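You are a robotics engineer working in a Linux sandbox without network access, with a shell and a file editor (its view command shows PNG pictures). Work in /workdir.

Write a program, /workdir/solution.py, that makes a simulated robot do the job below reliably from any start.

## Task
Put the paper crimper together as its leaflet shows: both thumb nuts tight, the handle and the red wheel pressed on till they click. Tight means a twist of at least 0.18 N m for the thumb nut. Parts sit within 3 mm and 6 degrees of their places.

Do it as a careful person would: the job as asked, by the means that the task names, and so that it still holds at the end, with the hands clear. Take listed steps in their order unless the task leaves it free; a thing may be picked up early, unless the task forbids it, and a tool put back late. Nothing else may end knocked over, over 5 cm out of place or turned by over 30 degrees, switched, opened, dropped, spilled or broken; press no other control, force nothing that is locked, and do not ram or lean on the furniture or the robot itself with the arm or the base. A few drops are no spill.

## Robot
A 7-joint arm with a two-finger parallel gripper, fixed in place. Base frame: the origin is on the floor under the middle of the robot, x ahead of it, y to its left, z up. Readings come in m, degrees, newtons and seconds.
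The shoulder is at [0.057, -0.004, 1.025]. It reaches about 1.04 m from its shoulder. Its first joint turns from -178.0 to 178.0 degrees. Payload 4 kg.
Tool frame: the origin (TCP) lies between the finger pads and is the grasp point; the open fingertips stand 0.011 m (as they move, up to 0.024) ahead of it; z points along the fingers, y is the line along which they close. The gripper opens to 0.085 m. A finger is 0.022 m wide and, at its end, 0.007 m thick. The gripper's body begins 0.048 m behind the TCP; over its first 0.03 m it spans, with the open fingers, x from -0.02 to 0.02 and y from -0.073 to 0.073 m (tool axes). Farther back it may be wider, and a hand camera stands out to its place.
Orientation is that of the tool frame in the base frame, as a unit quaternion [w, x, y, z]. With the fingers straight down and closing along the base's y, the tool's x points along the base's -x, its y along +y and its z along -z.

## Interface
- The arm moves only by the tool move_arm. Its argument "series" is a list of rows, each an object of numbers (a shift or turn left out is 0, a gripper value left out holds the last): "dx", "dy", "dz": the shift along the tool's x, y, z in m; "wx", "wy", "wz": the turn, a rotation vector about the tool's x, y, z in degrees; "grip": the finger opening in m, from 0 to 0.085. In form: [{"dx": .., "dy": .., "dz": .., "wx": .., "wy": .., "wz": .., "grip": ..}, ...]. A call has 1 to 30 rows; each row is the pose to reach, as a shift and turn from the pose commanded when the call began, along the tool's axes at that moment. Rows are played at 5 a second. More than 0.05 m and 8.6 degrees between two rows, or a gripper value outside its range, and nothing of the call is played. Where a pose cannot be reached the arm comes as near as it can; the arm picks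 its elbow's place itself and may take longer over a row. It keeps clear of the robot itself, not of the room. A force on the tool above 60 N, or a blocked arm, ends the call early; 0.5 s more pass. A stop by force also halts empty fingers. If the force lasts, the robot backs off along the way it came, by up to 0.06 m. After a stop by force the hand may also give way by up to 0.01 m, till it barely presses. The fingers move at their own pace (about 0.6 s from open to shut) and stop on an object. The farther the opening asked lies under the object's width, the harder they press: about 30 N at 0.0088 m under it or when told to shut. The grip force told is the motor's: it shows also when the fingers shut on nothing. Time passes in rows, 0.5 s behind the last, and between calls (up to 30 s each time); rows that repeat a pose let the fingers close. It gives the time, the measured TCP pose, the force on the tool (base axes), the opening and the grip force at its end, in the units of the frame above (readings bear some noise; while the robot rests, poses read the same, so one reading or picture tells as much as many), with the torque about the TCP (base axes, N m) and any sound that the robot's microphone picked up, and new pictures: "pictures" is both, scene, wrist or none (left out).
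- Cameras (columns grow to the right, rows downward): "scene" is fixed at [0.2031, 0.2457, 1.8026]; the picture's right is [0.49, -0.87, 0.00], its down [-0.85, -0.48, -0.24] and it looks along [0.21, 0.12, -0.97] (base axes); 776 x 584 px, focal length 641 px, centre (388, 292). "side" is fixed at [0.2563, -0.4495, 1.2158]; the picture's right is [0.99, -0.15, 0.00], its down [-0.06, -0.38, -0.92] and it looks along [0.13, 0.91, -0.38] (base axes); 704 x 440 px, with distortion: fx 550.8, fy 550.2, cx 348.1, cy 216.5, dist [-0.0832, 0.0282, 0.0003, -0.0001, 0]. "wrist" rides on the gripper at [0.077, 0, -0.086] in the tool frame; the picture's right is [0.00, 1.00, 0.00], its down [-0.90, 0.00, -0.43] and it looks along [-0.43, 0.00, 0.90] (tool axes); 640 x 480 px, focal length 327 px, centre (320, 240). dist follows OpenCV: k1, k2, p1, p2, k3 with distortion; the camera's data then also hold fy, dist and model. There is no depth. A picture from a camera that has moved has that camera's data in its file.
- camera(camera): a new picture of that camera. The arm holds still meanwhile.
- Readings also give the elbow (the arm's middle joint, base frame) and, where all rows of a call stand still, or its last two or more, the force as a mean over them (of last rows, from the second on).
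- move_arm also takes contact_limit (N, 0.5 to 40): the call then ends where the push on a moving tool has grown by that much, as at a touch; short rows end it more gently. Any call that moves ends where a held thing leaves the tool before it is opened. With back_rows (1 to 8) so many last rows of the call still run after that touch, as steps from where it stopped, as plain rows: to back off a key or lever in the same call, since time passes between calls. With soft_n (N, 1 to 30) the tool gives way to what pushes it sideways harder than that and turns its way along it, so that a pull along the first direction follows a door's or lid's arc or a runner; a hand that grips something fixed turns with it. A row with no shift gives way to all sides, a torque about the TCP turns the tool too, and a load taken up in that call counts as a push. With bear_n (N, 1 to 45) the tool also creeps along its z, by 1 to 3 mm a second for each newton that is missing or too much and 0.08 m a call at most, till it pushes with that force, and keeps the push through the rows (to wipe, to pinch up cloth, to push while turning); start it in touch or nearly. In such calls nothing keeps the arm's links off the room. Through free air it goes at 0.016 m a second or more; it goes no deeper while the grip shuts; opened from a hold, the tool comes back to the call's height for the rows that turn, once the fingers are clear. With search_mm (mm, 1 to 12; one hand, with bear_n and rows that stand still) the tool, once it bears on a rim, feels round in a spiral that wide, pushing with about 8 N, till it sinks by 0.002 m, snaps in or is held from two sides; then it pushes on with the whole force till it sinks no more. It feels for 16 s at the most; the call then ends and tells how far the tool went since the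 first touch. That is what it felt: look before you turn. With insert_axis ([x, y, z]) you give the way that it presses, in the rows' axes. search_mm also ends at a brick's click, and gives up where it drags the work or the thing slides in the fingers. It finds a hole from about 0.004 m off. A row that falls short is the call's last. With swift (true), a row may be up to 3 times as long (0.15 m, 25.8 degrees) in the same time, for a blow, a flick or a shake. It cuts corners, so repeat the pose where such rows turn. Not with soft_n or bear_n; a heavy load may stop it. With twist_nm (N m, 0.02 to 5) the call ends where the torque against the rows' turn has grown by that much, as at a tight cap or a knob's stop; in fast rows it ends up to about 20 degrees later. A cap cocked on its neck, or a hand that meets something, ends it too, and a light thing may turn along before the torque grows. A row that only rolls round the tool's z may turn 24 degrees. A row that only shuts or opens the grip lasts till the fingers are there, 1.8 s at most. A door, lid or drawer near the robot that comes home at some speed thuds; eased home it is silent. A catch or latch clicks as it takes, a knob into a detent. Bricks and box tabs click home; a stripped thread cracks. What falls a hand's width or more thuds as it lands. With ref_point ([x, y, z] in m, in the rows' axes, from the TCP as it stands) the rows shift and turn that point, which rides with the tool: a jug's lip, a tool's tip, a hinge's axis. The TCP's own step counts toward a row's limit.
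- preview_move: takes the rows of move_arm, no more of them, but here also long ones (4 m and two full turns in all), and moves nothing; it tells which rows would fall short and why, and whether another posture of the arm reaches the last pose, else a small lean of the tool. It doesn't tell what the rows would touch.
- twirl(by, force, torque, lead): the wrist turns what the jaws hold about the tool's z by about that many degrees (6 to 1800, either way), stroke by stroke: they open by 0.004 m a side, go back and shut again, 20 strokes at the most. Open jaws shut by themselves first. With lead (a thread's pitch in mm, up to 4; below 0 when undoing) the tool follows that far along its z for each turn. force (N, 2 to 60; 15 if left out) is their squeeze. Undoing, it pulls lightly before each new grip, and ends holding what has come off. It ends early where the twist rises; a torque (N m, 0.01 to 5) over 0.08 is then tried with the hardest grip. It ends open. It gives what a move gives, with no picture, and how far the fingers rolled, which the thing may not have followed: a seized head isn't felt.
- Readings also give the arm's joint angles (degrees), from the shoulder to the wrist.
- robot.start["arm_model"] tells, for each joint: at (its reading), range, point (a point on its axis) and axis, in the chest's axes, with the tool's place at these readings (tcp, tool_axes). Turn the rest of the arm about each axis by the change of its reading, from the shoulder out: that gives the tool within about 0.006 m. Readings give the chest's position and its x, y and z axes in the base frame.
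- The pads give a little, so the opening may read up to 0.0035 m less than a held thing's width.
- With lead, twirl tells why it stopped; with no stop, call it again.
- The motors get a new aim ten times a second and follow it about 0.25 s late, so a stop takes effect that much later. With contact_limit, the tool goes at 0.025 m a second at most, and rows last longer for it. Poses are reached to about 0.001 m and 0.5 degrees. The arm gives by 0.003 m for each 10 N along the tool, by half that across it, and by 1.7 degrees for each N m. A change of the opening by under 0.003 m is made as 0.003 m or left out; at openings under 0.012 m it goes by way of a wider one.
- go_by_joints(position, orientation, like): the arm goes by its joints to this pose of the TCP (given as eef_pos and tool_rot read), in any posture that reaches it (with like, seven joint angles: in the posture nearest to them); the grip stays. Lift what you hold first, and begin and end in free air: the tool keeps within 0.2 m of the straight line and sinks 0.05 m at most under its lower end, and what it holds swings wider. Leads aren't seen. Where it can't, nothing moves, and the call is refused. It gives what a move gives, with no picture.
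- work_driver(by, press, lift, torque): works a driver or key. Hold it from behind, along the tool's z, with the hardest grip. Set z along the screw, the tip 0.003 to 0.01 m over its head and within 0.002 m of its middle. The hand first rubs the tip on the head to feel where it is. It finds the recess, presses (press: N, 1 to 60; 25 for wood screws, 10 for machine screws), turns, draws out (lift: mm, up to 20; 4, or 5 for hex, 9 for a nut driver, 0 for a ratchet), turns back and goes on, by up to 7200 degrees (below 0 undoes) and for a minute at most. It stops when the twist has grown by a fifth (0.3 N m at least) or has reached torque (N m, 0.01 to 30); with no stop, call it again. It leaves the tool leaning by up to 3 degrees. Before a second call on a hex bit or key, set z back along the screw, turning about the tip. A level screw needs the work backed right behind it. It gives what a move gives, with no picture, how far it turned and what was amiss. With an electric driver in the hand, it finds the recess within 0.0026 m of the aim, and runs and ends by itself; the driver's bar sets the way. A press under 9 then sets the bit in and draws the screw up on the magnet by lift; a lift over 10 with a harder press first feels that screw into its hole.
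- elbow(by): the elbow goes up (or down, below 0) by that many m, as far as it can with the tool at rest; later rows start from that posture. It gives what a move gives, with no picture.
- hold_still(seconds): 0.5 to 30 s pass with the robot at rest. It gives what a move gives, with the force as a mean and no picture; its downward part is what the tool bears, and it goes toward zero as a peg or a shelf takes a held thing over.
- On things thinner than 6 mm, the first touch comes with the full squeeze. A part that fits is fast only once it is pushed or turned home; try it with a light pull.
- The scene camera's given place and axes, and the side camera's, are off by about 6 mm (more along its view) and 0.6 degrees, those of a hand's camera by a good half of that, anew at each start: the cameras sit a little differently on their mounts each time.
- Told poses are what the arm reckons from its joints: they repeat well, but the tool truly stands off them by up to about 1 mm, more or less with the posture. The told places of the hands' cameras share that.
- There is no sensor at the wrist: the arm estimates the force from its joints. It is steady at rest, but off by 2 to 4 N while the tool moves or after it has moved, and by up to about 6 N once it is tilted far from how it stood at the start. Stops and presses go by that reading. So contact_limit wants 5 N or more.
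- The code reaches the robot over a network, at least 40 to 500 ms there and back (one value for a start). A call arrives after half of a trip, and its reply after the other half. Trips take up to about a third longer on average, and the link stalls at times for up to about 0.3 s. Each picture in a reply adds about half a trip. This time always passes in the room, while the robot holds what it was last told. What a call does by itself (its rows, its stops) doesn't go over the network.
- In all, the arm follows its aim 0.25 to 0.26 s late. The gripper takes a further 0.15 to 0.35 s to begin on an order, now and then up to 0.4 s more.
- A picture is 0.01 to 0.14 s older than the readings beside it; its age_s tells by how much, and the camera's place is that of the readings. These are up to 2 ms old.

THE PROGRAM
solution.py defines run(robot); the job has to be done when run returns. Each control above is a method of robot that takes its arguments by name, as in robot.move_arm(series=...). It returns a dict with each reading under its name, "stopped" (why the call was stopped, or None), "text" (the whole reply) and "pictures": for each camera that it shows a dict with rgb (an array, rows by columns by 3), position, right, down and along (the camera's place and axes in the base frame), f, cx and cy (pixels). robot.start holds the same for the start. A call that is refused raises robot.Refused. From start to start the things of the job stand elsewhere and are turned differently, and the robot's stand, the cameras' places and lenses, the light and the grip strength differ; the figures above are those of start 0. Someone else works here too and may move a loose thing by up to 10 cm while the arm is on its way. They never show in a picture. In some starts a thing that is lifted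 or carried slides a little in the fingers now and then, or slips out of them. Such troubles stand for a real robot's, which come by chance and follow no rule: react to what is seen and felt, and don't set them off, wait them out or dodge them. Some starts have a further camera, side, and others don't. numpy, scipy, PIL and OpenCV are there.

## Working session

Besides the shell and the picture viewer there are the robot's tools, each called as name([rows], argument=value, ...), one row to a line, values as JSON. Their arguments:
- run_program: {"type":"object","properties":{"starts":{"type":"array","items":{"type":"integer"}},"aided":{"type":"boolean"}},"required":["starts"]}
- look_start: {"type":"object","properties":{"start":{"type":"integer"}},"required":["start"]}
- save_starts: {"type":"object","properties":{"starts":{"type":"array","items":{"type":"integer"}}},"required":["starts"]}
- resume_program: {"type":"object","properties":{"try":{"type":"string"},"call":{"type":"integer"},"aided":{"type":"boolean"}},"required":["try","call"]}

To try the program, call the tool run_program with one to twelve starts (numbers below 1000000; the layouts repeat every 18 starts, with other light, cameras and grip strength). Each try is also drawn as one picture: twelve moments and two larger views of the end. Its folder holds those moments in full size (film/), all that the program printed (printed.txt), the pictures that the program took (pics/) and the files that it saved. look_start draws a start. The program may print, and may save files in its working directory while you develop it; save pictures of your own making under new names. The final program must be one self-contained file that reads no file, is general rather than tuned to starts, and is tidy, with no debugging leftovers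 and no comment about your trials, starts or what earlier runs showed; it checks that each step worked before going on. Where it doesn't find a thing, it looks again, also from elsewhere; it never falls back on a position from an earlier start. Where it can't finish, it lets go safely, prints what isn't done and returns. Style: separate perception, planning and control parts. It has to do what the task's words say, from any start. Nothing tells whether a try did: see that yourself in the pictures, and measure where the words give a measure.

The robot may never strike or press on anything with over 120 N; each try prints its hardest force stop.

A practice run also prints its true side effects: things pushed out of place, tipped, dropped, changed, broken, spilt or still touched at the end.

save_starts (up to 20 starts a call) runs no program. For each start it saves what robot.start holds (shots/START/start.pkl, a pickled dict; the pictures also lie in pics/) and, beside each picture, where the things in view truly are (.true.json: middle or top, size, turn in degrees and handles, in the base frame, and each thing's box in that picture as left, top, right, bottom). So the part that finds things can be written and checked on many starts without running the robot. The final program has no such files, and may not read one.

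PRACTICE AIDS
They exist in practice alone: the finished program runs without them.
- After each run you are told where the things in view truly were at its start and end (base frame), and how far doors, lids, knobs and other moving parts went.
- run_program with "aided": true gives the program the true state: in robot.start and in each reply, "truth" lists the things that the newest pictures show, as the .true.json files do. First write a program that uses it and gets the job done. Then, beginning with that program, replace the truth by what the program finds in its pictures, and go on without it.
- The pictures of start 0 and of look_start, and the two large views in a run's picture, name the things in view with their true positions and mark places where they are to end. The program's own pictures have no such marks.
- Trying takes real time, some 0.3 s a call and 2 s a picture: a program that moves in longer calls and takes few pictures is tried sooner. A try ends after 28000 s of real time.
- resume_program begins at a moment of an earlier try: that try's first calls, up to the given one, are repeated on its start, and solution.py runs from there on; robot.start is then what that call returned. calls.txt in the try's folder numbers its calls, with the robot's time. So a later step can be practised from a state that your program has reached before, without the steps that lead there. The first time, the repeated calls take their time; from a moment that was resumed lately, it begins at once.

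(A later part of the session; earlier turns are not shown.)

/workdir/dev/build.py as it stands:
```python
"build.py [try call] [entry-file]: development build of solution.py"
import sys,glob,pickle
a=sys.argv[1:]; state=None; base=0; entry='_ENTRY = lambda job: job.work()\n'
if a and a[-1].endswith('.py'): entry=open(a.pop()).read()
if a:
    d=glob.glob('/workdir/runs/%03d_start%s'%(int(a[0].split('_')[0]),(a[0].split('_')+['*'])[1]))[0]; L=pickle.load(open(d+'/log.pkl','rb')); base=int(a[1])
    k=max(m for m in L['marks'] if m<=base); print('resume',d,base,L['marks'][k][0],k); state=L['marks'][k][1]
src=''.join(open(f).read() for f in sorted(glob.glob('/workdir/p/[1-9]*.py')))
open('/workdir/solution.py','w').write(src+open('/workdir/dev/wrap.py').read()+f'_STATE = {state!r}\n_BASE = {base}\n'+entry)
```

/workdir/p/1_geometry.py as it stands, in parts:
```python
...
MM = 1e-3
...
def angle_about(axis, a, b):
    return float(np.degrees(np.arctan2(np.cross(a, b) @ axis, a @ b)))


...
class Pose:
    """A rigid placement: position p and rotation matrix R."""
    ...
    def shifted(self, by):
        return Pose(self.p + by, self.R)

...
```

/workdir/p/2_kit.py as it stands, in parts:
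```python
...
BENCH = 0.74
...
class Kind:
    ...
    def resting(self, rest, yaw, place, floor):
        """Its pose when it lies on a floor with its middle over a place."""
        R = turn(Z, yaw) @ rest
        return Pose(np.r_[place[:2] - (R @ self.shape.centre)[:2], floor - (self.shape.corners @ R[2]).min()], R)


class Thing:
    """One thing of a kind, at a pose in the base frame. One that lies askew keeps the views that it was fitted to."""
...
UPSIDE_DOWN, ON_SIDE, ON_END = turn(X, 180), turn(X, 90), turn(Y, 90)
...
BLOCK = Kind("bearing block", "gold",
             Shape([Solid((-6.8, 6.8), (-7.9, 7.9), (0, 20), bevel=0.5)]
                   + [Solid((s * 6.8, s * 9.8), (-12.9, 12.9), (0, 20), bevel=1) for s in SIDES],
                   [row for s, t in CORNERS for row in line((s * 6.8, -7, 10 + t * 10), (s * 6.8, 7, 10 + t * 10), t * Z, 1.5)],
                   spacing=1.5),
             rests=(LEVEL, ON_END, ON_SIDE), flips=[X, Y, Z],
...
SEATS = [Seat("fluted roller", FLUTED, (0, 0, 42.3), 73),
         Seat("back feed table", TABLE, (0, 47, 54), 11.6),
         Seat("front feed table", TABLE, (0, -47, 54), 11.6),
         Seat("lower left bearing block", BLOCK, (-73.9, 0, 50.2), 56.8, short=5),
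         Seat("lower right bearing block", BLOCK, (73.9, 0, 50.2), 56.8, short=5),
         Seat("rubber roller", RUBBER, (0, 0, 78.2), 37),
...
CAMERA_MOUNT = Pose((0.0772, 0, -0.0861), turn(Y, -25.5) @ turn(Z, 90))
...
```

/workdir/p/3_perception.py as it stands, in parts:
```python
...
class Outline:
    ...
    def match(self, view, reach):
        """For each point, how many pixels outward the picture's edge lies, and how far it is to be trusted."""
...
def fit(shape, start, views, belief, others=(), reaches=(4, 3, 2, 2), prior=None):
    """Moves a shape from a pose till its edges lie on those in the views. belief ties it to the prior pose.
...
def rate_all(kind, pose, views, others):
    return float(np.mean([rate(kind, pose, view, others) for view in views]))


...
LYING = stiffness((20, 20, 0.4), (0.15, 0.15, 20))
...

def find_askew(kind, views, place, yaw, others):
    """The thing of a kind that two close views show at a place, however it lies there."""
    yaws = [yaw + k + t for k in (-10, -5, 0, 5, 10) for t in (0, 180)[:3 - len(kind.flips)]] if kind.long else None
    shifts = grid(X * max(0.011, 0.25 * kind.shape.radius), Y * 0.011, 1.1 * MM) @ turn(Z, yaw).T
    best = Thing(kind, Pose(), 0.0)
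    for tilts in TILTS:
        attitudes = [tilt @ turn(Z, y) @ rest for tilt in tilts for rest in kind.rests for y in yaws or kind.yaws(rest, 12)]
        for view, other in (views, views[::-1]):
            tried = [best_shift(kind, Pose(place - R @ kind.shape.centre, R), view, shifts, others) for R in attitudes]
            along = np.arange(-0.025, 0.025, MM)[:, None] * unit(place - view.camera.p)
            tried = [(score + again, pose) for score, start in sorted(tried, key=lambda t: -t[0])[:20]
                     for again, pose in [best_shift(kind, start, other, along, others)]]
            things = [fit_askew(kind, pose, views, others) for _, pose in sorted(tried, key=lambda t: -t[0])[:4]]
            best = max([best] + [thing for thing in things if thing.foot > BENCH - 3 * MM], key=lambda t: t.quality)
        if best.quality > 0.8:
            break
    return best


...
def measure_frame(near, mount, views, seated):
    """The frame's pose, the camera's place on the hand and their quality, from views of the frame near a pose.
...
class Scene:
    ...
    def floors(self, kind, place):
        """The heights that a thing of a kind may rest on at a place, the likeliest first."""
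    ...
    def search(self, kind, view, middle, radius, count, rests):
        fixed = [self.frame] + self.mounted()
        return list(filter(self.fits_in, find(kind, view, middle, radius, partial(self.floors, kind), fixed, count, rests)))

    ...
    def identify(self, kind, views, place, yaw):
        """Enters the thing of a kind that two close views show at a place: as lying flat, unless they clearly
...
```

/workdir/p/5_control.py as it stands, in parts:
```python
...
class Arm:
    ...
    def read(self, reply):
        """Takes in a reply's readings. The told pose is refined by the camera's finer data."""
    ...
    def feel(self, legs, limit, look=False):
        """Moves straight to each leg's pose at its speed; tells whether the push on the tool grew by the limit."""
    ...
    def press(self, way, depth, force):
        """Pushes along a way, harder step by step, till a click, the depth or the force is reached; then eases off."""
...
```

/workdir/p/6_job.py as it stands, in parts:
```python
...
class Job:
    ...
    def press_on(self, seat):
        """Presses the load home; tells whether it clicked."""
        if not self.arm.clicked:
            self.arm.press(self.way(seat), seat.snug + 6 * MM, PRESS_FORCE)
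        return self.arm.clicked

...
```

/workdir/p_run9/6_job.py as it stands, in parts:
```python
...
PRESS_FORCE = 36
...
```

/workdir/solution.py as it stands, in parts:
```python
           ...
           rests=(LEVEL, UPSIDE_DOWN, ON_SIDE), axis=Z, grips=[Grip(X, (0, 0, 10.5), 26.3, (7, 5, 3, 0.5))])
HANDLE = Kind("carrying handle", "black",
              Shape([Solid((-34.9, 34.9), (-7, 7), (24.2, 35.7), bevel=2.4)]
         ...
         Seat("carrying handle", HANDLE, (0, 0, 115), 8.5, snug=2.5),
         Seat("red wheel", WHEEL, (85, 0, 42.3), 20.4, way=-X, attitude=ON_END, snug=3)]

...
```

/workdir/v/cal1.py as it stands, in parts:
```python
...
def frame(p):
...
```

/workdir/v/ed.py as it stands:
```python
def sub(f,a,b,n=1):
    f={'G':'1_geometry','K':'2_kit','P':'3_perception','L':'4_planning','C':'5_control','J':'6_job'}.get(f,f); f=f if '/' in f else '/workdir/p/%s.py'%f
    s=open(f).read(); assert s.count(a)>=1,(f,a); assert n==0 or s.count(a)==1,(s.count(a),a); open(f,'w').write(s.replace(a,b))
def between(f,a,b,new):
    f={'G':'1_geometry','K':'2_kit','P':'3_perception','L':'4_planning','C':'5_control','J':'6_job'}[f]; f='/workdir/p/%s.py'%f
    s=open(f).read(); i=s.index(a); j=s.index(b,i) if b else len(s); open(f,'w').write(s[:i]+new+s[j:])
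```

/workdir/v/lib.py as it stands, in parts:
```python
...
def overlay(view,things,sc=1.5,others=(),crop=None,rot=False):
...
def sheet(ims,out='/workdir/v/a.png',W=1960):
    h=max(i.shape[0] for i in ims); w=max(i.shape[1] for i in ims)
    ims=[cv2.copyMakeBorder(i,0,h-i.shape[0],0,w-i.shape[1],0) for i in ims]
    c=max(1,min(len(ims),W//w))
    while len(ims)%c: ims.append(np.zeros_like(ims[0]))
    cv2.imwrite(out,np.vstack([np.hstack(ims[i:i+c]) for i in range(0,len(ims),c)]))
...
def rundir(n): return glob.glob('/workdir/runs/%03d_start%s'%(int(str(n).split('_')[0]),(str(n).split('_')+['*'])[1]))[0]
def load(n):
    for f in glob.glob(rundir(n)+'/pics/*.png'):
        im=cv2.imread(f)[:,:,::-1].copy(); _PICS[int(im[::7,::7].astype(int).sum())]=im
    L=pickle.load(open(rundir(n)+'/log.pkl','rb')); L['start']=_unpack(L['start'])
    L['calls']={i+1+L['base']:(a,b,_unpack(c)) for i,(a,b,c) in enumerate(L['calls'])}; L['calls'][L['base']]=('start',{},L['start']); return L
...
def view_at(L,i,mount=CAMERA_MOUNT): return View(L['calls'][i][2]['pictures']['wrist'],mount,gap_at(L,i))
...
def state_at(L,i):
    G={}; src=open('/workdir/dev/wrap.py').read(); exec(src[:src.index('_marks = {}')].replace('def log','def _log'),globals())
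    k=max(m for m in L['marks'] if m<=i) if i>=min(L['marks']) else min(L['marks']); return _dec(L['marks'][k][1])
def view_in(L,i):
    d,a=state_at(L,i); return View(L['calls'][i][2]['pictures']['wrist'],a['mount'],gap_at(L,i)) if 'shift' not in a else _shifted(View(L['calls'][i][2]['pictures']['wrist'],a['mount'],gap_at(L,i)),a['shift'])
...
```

```bash
cd /workdir; cat > /tmp/e.py <<'E'
exec(open('/workdir/v/ed.py').read())
between('J','    def press_on','    def screw_down','''    def press_on(self, seat):
        """Presses the load home; tells whether it clicked or else holds against a light pull."""
        arm, way = self.arm, self.way(seat)
        if not arm.clicked:
            arm.press(way, seat.snug + 6 * MM, PRESS_FORCE)
        return arm.clicked or arm.feel([(arm.tool.shifted(-8 * MM * way), 0.01)], 10)

''')
E
python3 /tmp/e.py; cat > v/t11.py <<'E'
"replays identify() on the close inspections of a try"
exec(open('/workdir/v/lib.py').read())
import re
out=[]
log=lambda *a: out.append('%s %s y%d up%s q%.2f'%(a[0][0],a[1].round().astype(int),a[2],a[3].round(1),a[4])) if a[0] in('flat','askew') else None
for n in sys.argv[1:]:
    n,*only=n.split(':'); L=load(n); d=rundir(n); place=None; cnt=0
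    for l in open(d+'/log.txt' if os.path.exists(d+'/log.txt') else d+'/printed.txt'):
        m=re.match(r'\[(\d+)\] (stray|inspect) \[(.*)\] (.*)',l)
        if m: place=np.array(m[3].split(),float)*1e-3; yaw=float(m[4])
        m=re.match(r'\[(\d+)\] (flat|askew) ',l)
        if not m or place is None: continue
        i=int(m[1]); p,place=place,None
        if only and str(i) not in only[0].split(','): continue
        idx=[j for j in range(i-8,i+1) if j in L['calls'] and 'wrist' in (L['calls'][j][2].get('pictures') or {})][-2:]
        nxt=min([k for k in L['marks'] if k>=i],default=max(L['marks'])); sc=state_at(L,nxt)[0]['scene']; kind=SEATS[len(sc.seated)].kind
        sc.loose=[t for t in sc.loose if t.kind is not kind or np.linalg.norm(t.centre-p)>.025]
        out.clear(); t0=time.time(); sc.identify(kind,[view_in(L,j) for j in idx],p,yaw)
        got=[t for t in sc.loose if t.kind is kind and np.linalg.norm(t.centre-p)<.04]
        T=[t for j in idx for t in L['calls'][j][2].get('truth',[]) if t['name']==kind.name and np.linalg.norm(np.array(t['centre'])-p)<.04]
        T=min(T,key=lambda t:np.linalg.norm(np.array(t['centre'])-p),default=None)
        print(n,i,kind.name[:5],' | '.join(out),'=>',['A' if t.views else 'F' for t in got],'T',T and '%s y%d t%d h%d'%((np.array(T['centre'])*1e3).round().astype(int),T['yaw'],T['tilt'],np.ptp(T['foot_top_z'])*1e3),'%.0fs'%(time.time()-t0),flush=True)
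        cnt+=1
        if cnt>=int(os.environ.get('N',4)): break
E
export OMP_NUM_THREADS=1; (python3 v/t11.py 9_15 9_16 9_12 9_8 9_10 > /tmp/o1 2>&1 & python3 v/t11.py 9_17 9_7 9_1 9_4 9_2 9_6 > /tmp/o2 2>&1; wait); cat /tmp/o1 /tmp/o2 | sed 's/  */ /g'
```

```text
9_15 38 feed f [533 317 754] y135 up[ 0. -0. 1.] q0.84 => ['F'] T [533 316 753] y-45 t0 h18 2s
9_15 100 beari f [368 243 757] y166 up[-0. 1. 0.] q0.53 | a [368 243 758] y75 up[-0. 1. 0.1] q0.56 => ['F'] T [368 241 754] y128 t90 h20 19s
9_15 108 beari f [367 240 754] y165 up[-0. 1. -0.] q0.57 | a [368 244 758] y75 up[-0.1 1. 0.1] q0.61 => ['F'] T [368 241 754] y128 t90 h20 22s
9_15 122 beari f [366 240 755] y-41 up[-1. 0. -0.] q0.66 | a [367 242 758] y164 up[0. 1. 0.] q0.54 => ['F'] T [367 239 754] y-159 t90 h20 18s
9_16 43 flute f [ 76 637 761] y-53 up[ 0. -0. 1.] q0.64 | a [ 76 637 761] y-53 up[0. 0.4 0.9] q0.65 => ['F'] T [ 78 638 762] y37 t90 h35 12s
9_16 82 beari f [176 303 751] y115 up[0. 0. 1.] q0.63 | a [176 304 754] y115 up[0. 0. 1.] q0.70 => ['F'] T [176 303 750] y115 t0 h20 18s
9_16 99 beari f [177 303 751] y115 up[0. 0. 1.] q0.69 | a [177 306 752] y114 up[ 0.2 1. -0. ] q0.61 => ['F'] T [176 303 750] y115 t0 h20 18s
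9_16 114 beari f [253 343 751] y37 up[0. 0. 1.] q0.63 | a [252 343 751] y37 up[0. 0.1 1. ] q0.62 => ['F'] T [252 342 750] y-143 t0 h20 20s
9_12 54 beari f [ 0 0 10] y0 up[0. 0. 1.] q0.00 | a [467 512 794] y-87 up[-1. -0.1 -0.1] q0.50 => ['F'] T [464 512 800] y136 t0 h20 12s
9_12 62 beari f [ 0 0 10] y0 up[0. 0. 1.] q0.00 | a [464 512 800] y135 up[-0.2 -0. 1. ] q0.72 => [] T [464 512 800] y136 t0 h20 13s
9_12 70 beari f [ 0 0 10] y0 up[0. 0. 1.] q0.00 | a [463 515 812] y149 up[ 0.3 0.9 -0.3] q0.54 => ['F'] T [464 512 800] y136 t0 h20 20s
9_12 78 beari f [ 0 0 10] y0 up[0. 0. 1.] q0.00 | a [474 511 798] y67 up[0.3 0.2 0.9] q0.40 => ['F'] T [464 512 800] y136 t0 h20 11s
9_8 47 flute f [109 689 762] y-52 up[-0. 0. 1.] q0.60 | a [107 690 768] y-54 up[-0.1 -0.5 0.9] q0.38 => ['F'] T [103 688 762] y37 t90 h45 14s
9_8 60 flute f [105 690 761] y-50 up[-0. 0. 1.] q0.64 | a [106 689 767] y-50 up[ 0. -0.9 0.5] q0.49 => ['F'] T [105 691 762] y39 t90 h46 12s
9_8 62 flute f [10 0 0] y0 up[0. 0. 1.] q0.00 | a [106 691 760] y-50 up[0. 0.3 0.9] q0.60 => ['F'] T [105 691 762] y39 t90 h46 12s
9_8 75 flute f [108 693 762] y-49 up[ 0. -0. 1.] q0.60 | a [109 692 756] y-48 up[-0. -0. 1.] q0.49 => ['F'] T [107 694 762] y40 t90 h46 13s
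9_10 62 beari f [496 240 754] y153 up[-0. -0. 1.] q0.62 | a [496 239 756] y154 up[-0.1 -0.1 1. ] q0.65 => ['F'] T [495 238 754] y-27 t0 h20 19s
9_10 71 beari f [495 240 755] y153 up[-0. 0. 1.] q0.57 | a [496 239 757] y153 up[-0. -0. 1.] q0.64 => ['F'] T [495 238 754] y-27 t0 h20 18s
9_10 85 beari f [496 242 755] y155 up[-0. 0. 1.] q0.58 | a [496 242 755] y155 up[-0. 0. 1.] q0.63 => ['F'] T [496 240 754] y-25 t0 h20 18s
9_10 121 beari f [332 281 751] y100 up[ 0. -0. 1.] q0.71 | a [334 281 751] y99 up[-0. 1. -0.1] q0.57 => ['F'] T [332 280 750] y99 t0 h20 18s
9_17 44 beari f [505 118 755] y120 up[ 0. -0. 1.] q0.74 | a [505 118 753] y119 up[-0.1 1. -0.1] q0.83 => ['A'] T [503 118 754] y-60 t0 h20 7s
9_17 53 beari f [505 118 755] y120 up[ 0. -0. 1.] q0.73 | a [505 119 753] y119 up[ 0.1 1. -0. ] q0.75 => ['F'] T [503 118 754] y-60 t0 h20 19s
9_17 64 beari f [522 166 755] y130 up[ 0. -0. 1.] q0.72 | a [524 166 752] y130 up[-0.1 1. -0. ] q0.67 => ['F'] T [521 166 754] y-50 t0 h20 20s
9_17 73 beari f [522 166 755] y130 up[ 0. -0. 1.] q0.74 | a [522 167 753] y129 up[ 0.1 1. -0.1] q0.75 => ['F'] T [521 166 754] y-50 t0 h20 17s
9_7 73 beari f [352 390 750] y27 up[ 0. -0. 1.] q0.78 | a [352 390 750] y27 up[ 0. -0. 1.] q0.78 => ['F'] T [353 390 750] y27 t0 h20 21s
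9_7 90 beari f [382 291 753] y141 up[0. 0. 1.] q0.72 | a [382 291 753] y141 up[-0. 0. 1.] q0.73 => ['F'] T [384 292 754] y141 t0 h20 17s
9_7 98 beari f [382 291 753] y141 up[0. 0. 1.] q0.73 | a [383 291 753] y141 up[-0. 0. 1.] q0.76 => ['F'] T [384 292 754] y141 t0 h20 18s
9_7 106 beari f [382 291 753] y141 up[-0. 0. 1.] q0.78 | a [376 291 755] y139 up[ 0.4 0.9 -0.1] q0.69 => ['F'] T [384 292 754] y141 t0 h20 19s
9_1 46 flute f [10 0 0] y0 up[0. 0. 1.] q0.00 | a [10 0 0] y0 up[0. 0. 1.] q0.00 => [] T None 12s
9_1 48 flute f [10 0 0] y0 up[0. 0. 1.] q0.00 | a [277 538 777] y-139 up[0.2 0. 1. ] q0.21 => [] T None 14s
9_1 50 flute f [10 0 0] y0 up[0. 0. 1.] q0.00 | a [10 0 0] y0 up[0. 0. 1.] q0.00 => [] T None 14s
9_1 54 flute f [161 658 762] y-34 up[0. 0. 1.] q0.69 | a [158 659 757] y-35 up[-0. 0.6 0.8] q0.62 => ['F'] T [161 658 762] y-113 t90 h35 10s
9_4 81 beari f [452 345 749] y137 up[-0. 0. 1.] q0.78 | a [452 345 749] y137 up[ 0. -0. 1.] q0.75 => ['F'] T [452 344 750] y-43 t0 h20 21s
9_4 147 carry f [544 212 750] y59 up[ 0. 1. -0.] q0.95 => ['F'] T [544 211 751] y60 t90 h14 5s
9_2 88 beari f [457 223 754] y125 up[0. 0. 1.] q0.75 | a [457 223 754] y125 up[0. 0. 1.] q0.73 => ['F'] T [458 223 754] y-55 t0 h20 20s
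9_6 77 beari f [296 326 750] y52 up[-0. -0. 1.] q0.81 => ['F'] T [297 326 750] y52 t0 h20 3s
9_6 127 thumb f [313 466 765] y-66 up[ 0. 1. -0.] q0.35 | a [333 455 865] y-10 up[-0. -0. 1.] q0.77 => ['A'] T [334 455 866] y-8 t0 h16 14s
9_6 141 thumb f [312 463 765] y-66 up[0. 1. 0.] q0.37 | a [332 451 865] y3 up[-0. -0. 1.] q0.78 => ['A'] T [332 452 866] y-8 t0 h16 12s
9_6 155 thumb f [0 0 8] y0 up[0. 0. 1.] q0.00 | a [331 448 865] y-19 up[ 0. -0. 1.] q0.78 => ['A'] T [331 448 866] y-9 t0 h16 14s
```

```bash
cd /workdir; cat > /tmp/e.py <<'E'
exec(open('/workdir/v/ed.py').read())
sub('P','def find_askew(kind, views, place, yaw, others):','def find_askew(kind, views, place, yaw, floor, others):')
sub('P','show at a place, however it lies there."""','show at a place above a floor, however it lies there."""')
sub('P','if thing.foot > BENCH - 3 * MM]','if thing.foot > floor - 2.5 * MM]')
sub('P','find_askew(kind, views, place, yaw, others)\n            log','find_askew(kind, views, place, yaw, min(self.floors(kind, place)), others)\n            log')
sub('/workdir/v/t11.py',"place=None; cnt=0","""place=None; cnt=0; mo=None
    if n.startswith('9_'):
        f='/tmp/mount_%s.pkl'%n
        if not os.path.exists(f):
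            m=min(L['marks']); idx=[i for i in range(1,m+1) if 'wrist' in (L['calls'][i][2].get('pictures') or {})]
            r=measure_frame(state_at(L,m)[0]['scene'].frame.pose,CAMERA_MOUNT,[view_at(L,i) for i in idx[-5:]],[])[1]; pickle.dump((r.p,r.R),open(f,'wb'))
        mo=Pose(*pickle.load(open(f,'rb')))""")
sub('/workdir/v/t11.py',"[view_in(L,j) for j in idx]","[view_at(L,j,mo) if mo else view_in(L,j) for j in idx]")
E
python3 /tmp/e.py; export OMP_NUM_THREADS=1; (N=3 python3 v/t11.py 9_15 9_16 9_8 > /tmp/o1 2>&1 & N=3 python3 v/t11.py 9_17 9_10 9_12 > /tmp/o2 2>&1; wait); cat /tmp/o1 /tmp/o2 | sed 's/  */ /g'
```

```text
9_15 38 feed f [533 317 753] y135 up[-0. -0. 1.] q1.00 => ['F'] T [533 316 753] y-45 t0 h18 2s
9_15 100 beari f [368 241 753] y-75 up[-1. -0. 0.] q0.70 | a [368 241 753] y-19 up[-1. 0. -0.1] q0.79 => ['A'] T [368 241 754] y128 t90 h20 19s
9_15 108 beari f [368 241 751] y-16 up[-1. 0. -0.] q0.72 | a [368 242 754] y-29 up[-1. 0. -0.1] q0.77 => ['F'] T [368 241 754] y128 t90 h20 20s
9_16 43 flute f [ 79 638 760] y-53 up[-0. 0. 1.] q0.73 | a [ 79 638 759] y-53 up[-0. 0.7 0.7] q0.80 => ['F'] T [ 78 638 762] y37 t90 h35 6s
9_16 82 beari f [177 304 749] y113 up[ 0. -0. 1.] q0.77 | a [177 304 748] y114 up[ 0. -0. 1.] q0.79 => ['F'] T [176 303 750] y115 t0 h20 18s
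9_16 99 beari f [177 304 749] y114 up[ 0. -0. 1.] q0.70 | a [177 304 749] y114 up[ 0.1 -0. 1. ] q0.77 => ['F'] T [176 303 750] y115 t0 h20 18s
9_8 47 flute f [104 688 762] y-52 up[0. 0. 1.] q0.72 | a [102 691 763] y-52 up[0. 0.5 0.8] q0.46 => ['F'] T [103 688 762] y37 t90 h45 10s
9_8 60 flute f [105 690 761] y-51 up[0. 0. 1.] q0.74 | a [10 0 0] y0 up[0. 0. 1.] q0.00 => ['F'] T [105 691 762] y39 t90 h46 13s
9_8 62 flute f [10 0 0] y0 up[0. 0. 1.] q0.00 | a [105 691 761] y-51 up[0. 0. 1.] q0.70 => ['F'] T [105 691 762] y39 t90 h46 12s
9_17 44 beari f [504 118 754] y119 up[ 0. -0. 1.] q0.88 => ['F'] T [503 118 754] y-60 t0 h20 3s
9_17 53 beari f [504 118 754] y119 up[-0. -0. 1.] q0.88 => ['F'] T [503 118 754] y-60 t0 h20 3s
9_17 64 beari f [522 166 753] y129 up[-0. 0. 1.] q0.85 => ['F'] T [521 166 754] y-50 t0 h20 3s
9_10 62 beari f [495 239 753] y152 up[ 0. -0. 1.] q0.80 => ['F'] T [495 238 754] y-27 t0 h20 3s
9_10 71 beari f [495 239 754] y152 up[-0. -0. 1.] q0.82 => ['F'] T [495 238 754] y-27 t0 h20 3s
9_10 85 beari f [496 241 754] y155 up[-0. -0. 1.] q0.77 | a [496 241 754] y155 up[-0. -0. 1.] q0.79 => ['F'] T [496 240 754] y-25 t0 h20 17s
9_12 54 beari f [ 0 0 10] y0 up[0. 0. 1.] q0.00 | a [466 514 800] y168 up[-1. 0.2 -0.1] q0.55 => ['F'] T [464 512 800] y136 t0 h20 13s
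9_12 62 beari f [ 0 0 10] y0 up[0. 0. 1.] q0.00 | a [464 511 799] y136 up[-0.2 0. 1. ] q0.66 => [] T [464 512 800] y136 t0 h20 12s
9_12 70 beari f [ 0 0 10] y0 up[0. 0. 1.] q0.00 | a [463 516 807] y144 up[ 0.1 -0.1 1. ] q0.66 => ['F'] T [464 512 800] y136 t0 h20 21s
```

```bash
cd /workdir; cat > v/t12.py <<'E'
exec(open('/workdir/v/lib.py').read())
L=load('9_15'); mo=Pose(*pickle.load(open('/tmp/mount_9_15.pkl','rb'))); ims=[]
for i in (100,108):
    idx=[j for j in range(i-8,i+1) if 'wrist' in (L['calls'][j][2].get('pictures') or {})][-2:]; V=[view_at(L,j,mo) for j in idx]
    sc=state_at(L,i)[0]['scene']; sc.loose=[]; p=np.array([.368,.241,.754]); R=[]
    for yaw in range(0,180,15):
        pose=fit(BLOCK.shape,BLOCK.resting(ON_END,yaw,p,.744),V,LYING); R.append((round(rate_all(BLOCK,pose,V,[]),2),round(angle_about(Z,Y,pose.R[:,1])),pose))
    print([r[:2] for r in R]); R.sort(key=lambda r:-r[0])
    for v in V:
        ims.append(overlay(v,[],1)[:0]); ims.pop()
        ims.append(overlay(v,[Thing(BLOCK,R[0][2])],5,crop=(450,450)))
        print([(round(t.quality,2),round(angle_about(Z,Y,t.pose.R[:,1])),t.pose.R[2].round(1)) for r in range(3) for t in sc.search(BLOCK,v,p,.03,2,[r])])
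sheet(ims)
E
OMP_NUM_THREADS=1 python3 v/t12.py
```

```text
[(0.65, -14), (0.34, 17), (0.26, 28), (0.35, 49), (0.39, 58), (0.36, 76), (0.45, 92), (0.36, 103), (0.32, 120), (0.34, 137), (0.6, 165), (0.65, 166)]
[(0.55, 166, array([0., 0., 1.])), (0.65, 163, array([-1.,  0., -0.])), (0.56, 18, array([-0.,  1., -0.]))]
[(0.47, 167, array([-0., -0.,  1.])), (0.58, -14, array([-1., -0.,  0.])), (0.48, 155, array([-0.,  1.,  0.]))]
[(0.7, -13), (0.42, 12), (0.3, 29), (0.3, 45), (0.43, 58), (0.29, 75), (0.43, 94), (0.4, 102), (0.36, 116), (0.3, 136), (0.62, 165), (0.64, 166)]
[(0.62, 166, array([-0.,  0.,  1.])), (0.81, 167, array([-1.,  0., -0.])), (0.68, -32, array([ 0.,  1., -0.]))]
[(0.51, 168, array([-0., -0.,  1.])), (0.78, 165, array([-1.,  0.,  0.])), (0.52, 45, array([-0.,  1.,  0.]))]
```

View /workdir/v/a.png

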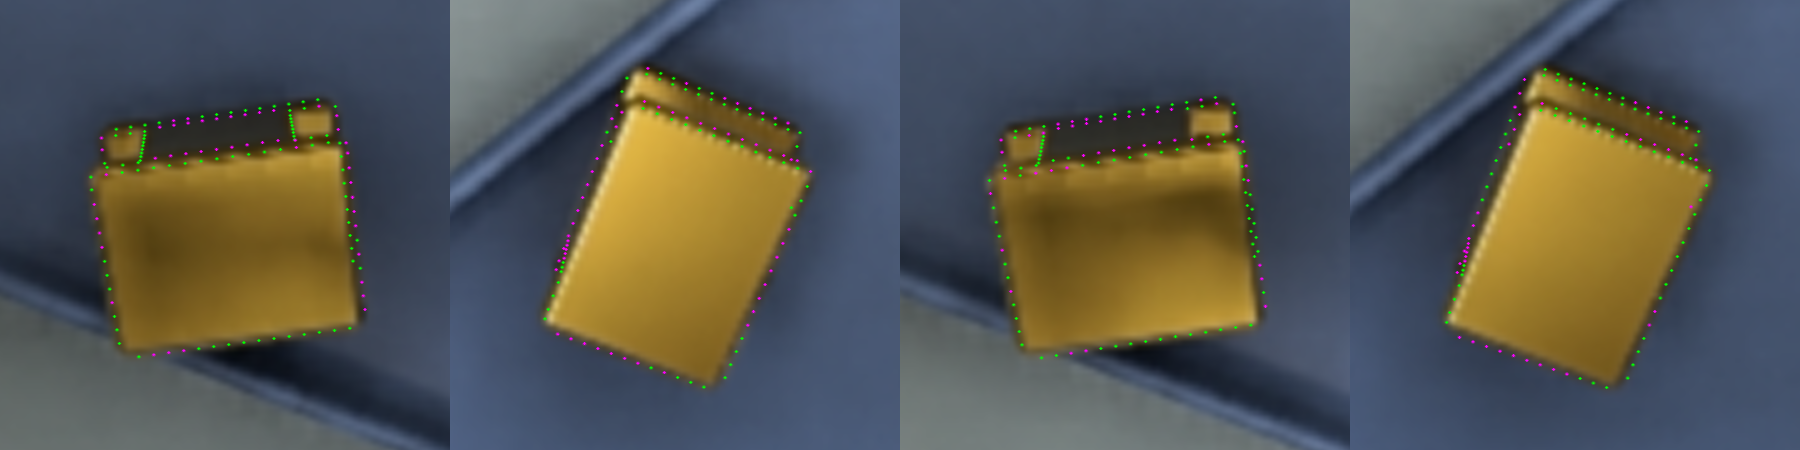

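```bash
cd /workdir; export OMP_NUM_THREADS=1; sed -i 's/th=Thing(k,k.resting(rest,yaw,np.array(t\[.centre.\]),t\[.foot_top_z.\]\[0\]))/&\n        if k in TRAYS: th.pose=k.nearest_twin(th.pose,sc.frame.pose)/' v/t4.py; (MIN=4 python3 v/t4.py 0 1 2 3 4 5 6 7 8 > /tmp/o1 2>&1 & MIN=4 python3 v/t4.py 9 10 11 12 13 14 15 16 17 > /tmp/o2 2>&1; wait); cat /tmp/o1 /tmp/o2 | sed 's/  */ /g; s/ gap [0-9]*//; s/ q\[[^]]*\]//g' | grep -v "wheel cost [45]" | paste -sd' ' | sed 's/-- /\n/g; s/carrying handle/H/g; s/red wheel/W/g; s/pick lean//g; s/place lean//g' | cut -c1-260; python3 dev/build.py; python3 -c "import ast;ast.parse(open('solution.py').read())"; python3 -m pyflakes solution.py 2>&1 | head
```

```text
0 
1 lower left bearing block >> cost 7.6 w26 bite 4  0  0 15.8s lower left bearing block cost 1.4 w20 bite 2  0  0 0.7s H cost 8.6 w70 bite 0 60 30 2.4s 
2 upper left bearing block >> cost 4.2 w26 bite 6  0  0 5.6s upper left bearing block cost 0.5 w20 bite 2  0  0 0.2s 
3 right thumb nut cost 4.1 w26 bite 1  0  0 0.2s H >> cost 9.8 w70 bite 0 30 60 0.9s H cost 0.1 w70 bite 8  0  0 0.1s 
4 H >> cost 9.8 w70 bite 0 30 60 1.2s H cost 0.1 w70 bite 8  0  0 0.1s 
5 lower left bearing block cost 5.2 w20 bite 2  0  0 7.8s 
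6 H cost 7.9 w70 bite 0 60 30 2.5s 
7 H >> cost 14.8 w70 bite 0 15 15 12.7s H >> cost 9.7 w70 bite -0 30 60 1.8s H cost 0.1 w70 bite 8  0  0 0.1s 
8 lower right bearing block >> cost 5.6 w26 bite 6  0  0 7.9s lower right bearing block cost 1.4 w20 bite 2  0  0 0.5s H >> cost 12.9 w70 bite 4  0  0 14.8s H cost 9.8 w70 bite -3 45 45 2.2s 
9 back feed table >> cost 5.7 w14 bite 1 15 15 6.7s back feed table cost 1.7 w14 bite 1  0  0 0.6s H >> cost 10.8 w70 bite 0 60 30 2.1s H cost 1.1 w14 bite 9  0  0 0.3s 
10 H >> cost 9.1 w70 bite -0 30 60 1.6s H cost 0.1 w70 bite 8  0  0 0.1s 
11 back feed table cost 4.8 w46 bite 3 15 15 1.1s H >> cost 12.3 w70 bite 4  0  0 7.2s H >> cost 9.2 w70 bite -0 30 60 1.1s H cost 0.1 w70 bite 8  0  0 0.1s 
12 back feed table >> cost 5.8 w14 bite 1 15 15 4.9s back feed table cost 1.8 w14 bite 1  0  0 0.7s H >> cost 9.6 w70 bite -0 30 60 1.0s H cost 0.1 w70 bite 8  0  0 0.1s 
13 
14 H >> cost 12.1 w70 bite 4  0  0 7.7s H >> cost 8.9 w70 bite -0 30 60 1.4s H cost 0.1 w70 bite 8  0  0 0.1s 
15 
16 lower left bearing block cost 6.4 w20 bite -2 30 30 14.7s upper left bearing block >> cost 4.2 w26 bite 6  0  0 6.6s upper left bearing block cost 0.5 w20 bite 2  0  0 0.2s 
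17 upper left bearing block >> cost 4.2 w26 bite 6  0  0 6.0s upper left bearing block cost 0.6 w20 bite 2  0  0 0.2s H >> cost 11.1 w70 bite -0 30 60 1.0s H cost 0.1 w70 bite 8  0  0 0.1s
python3.13: No module named pyflakes
```

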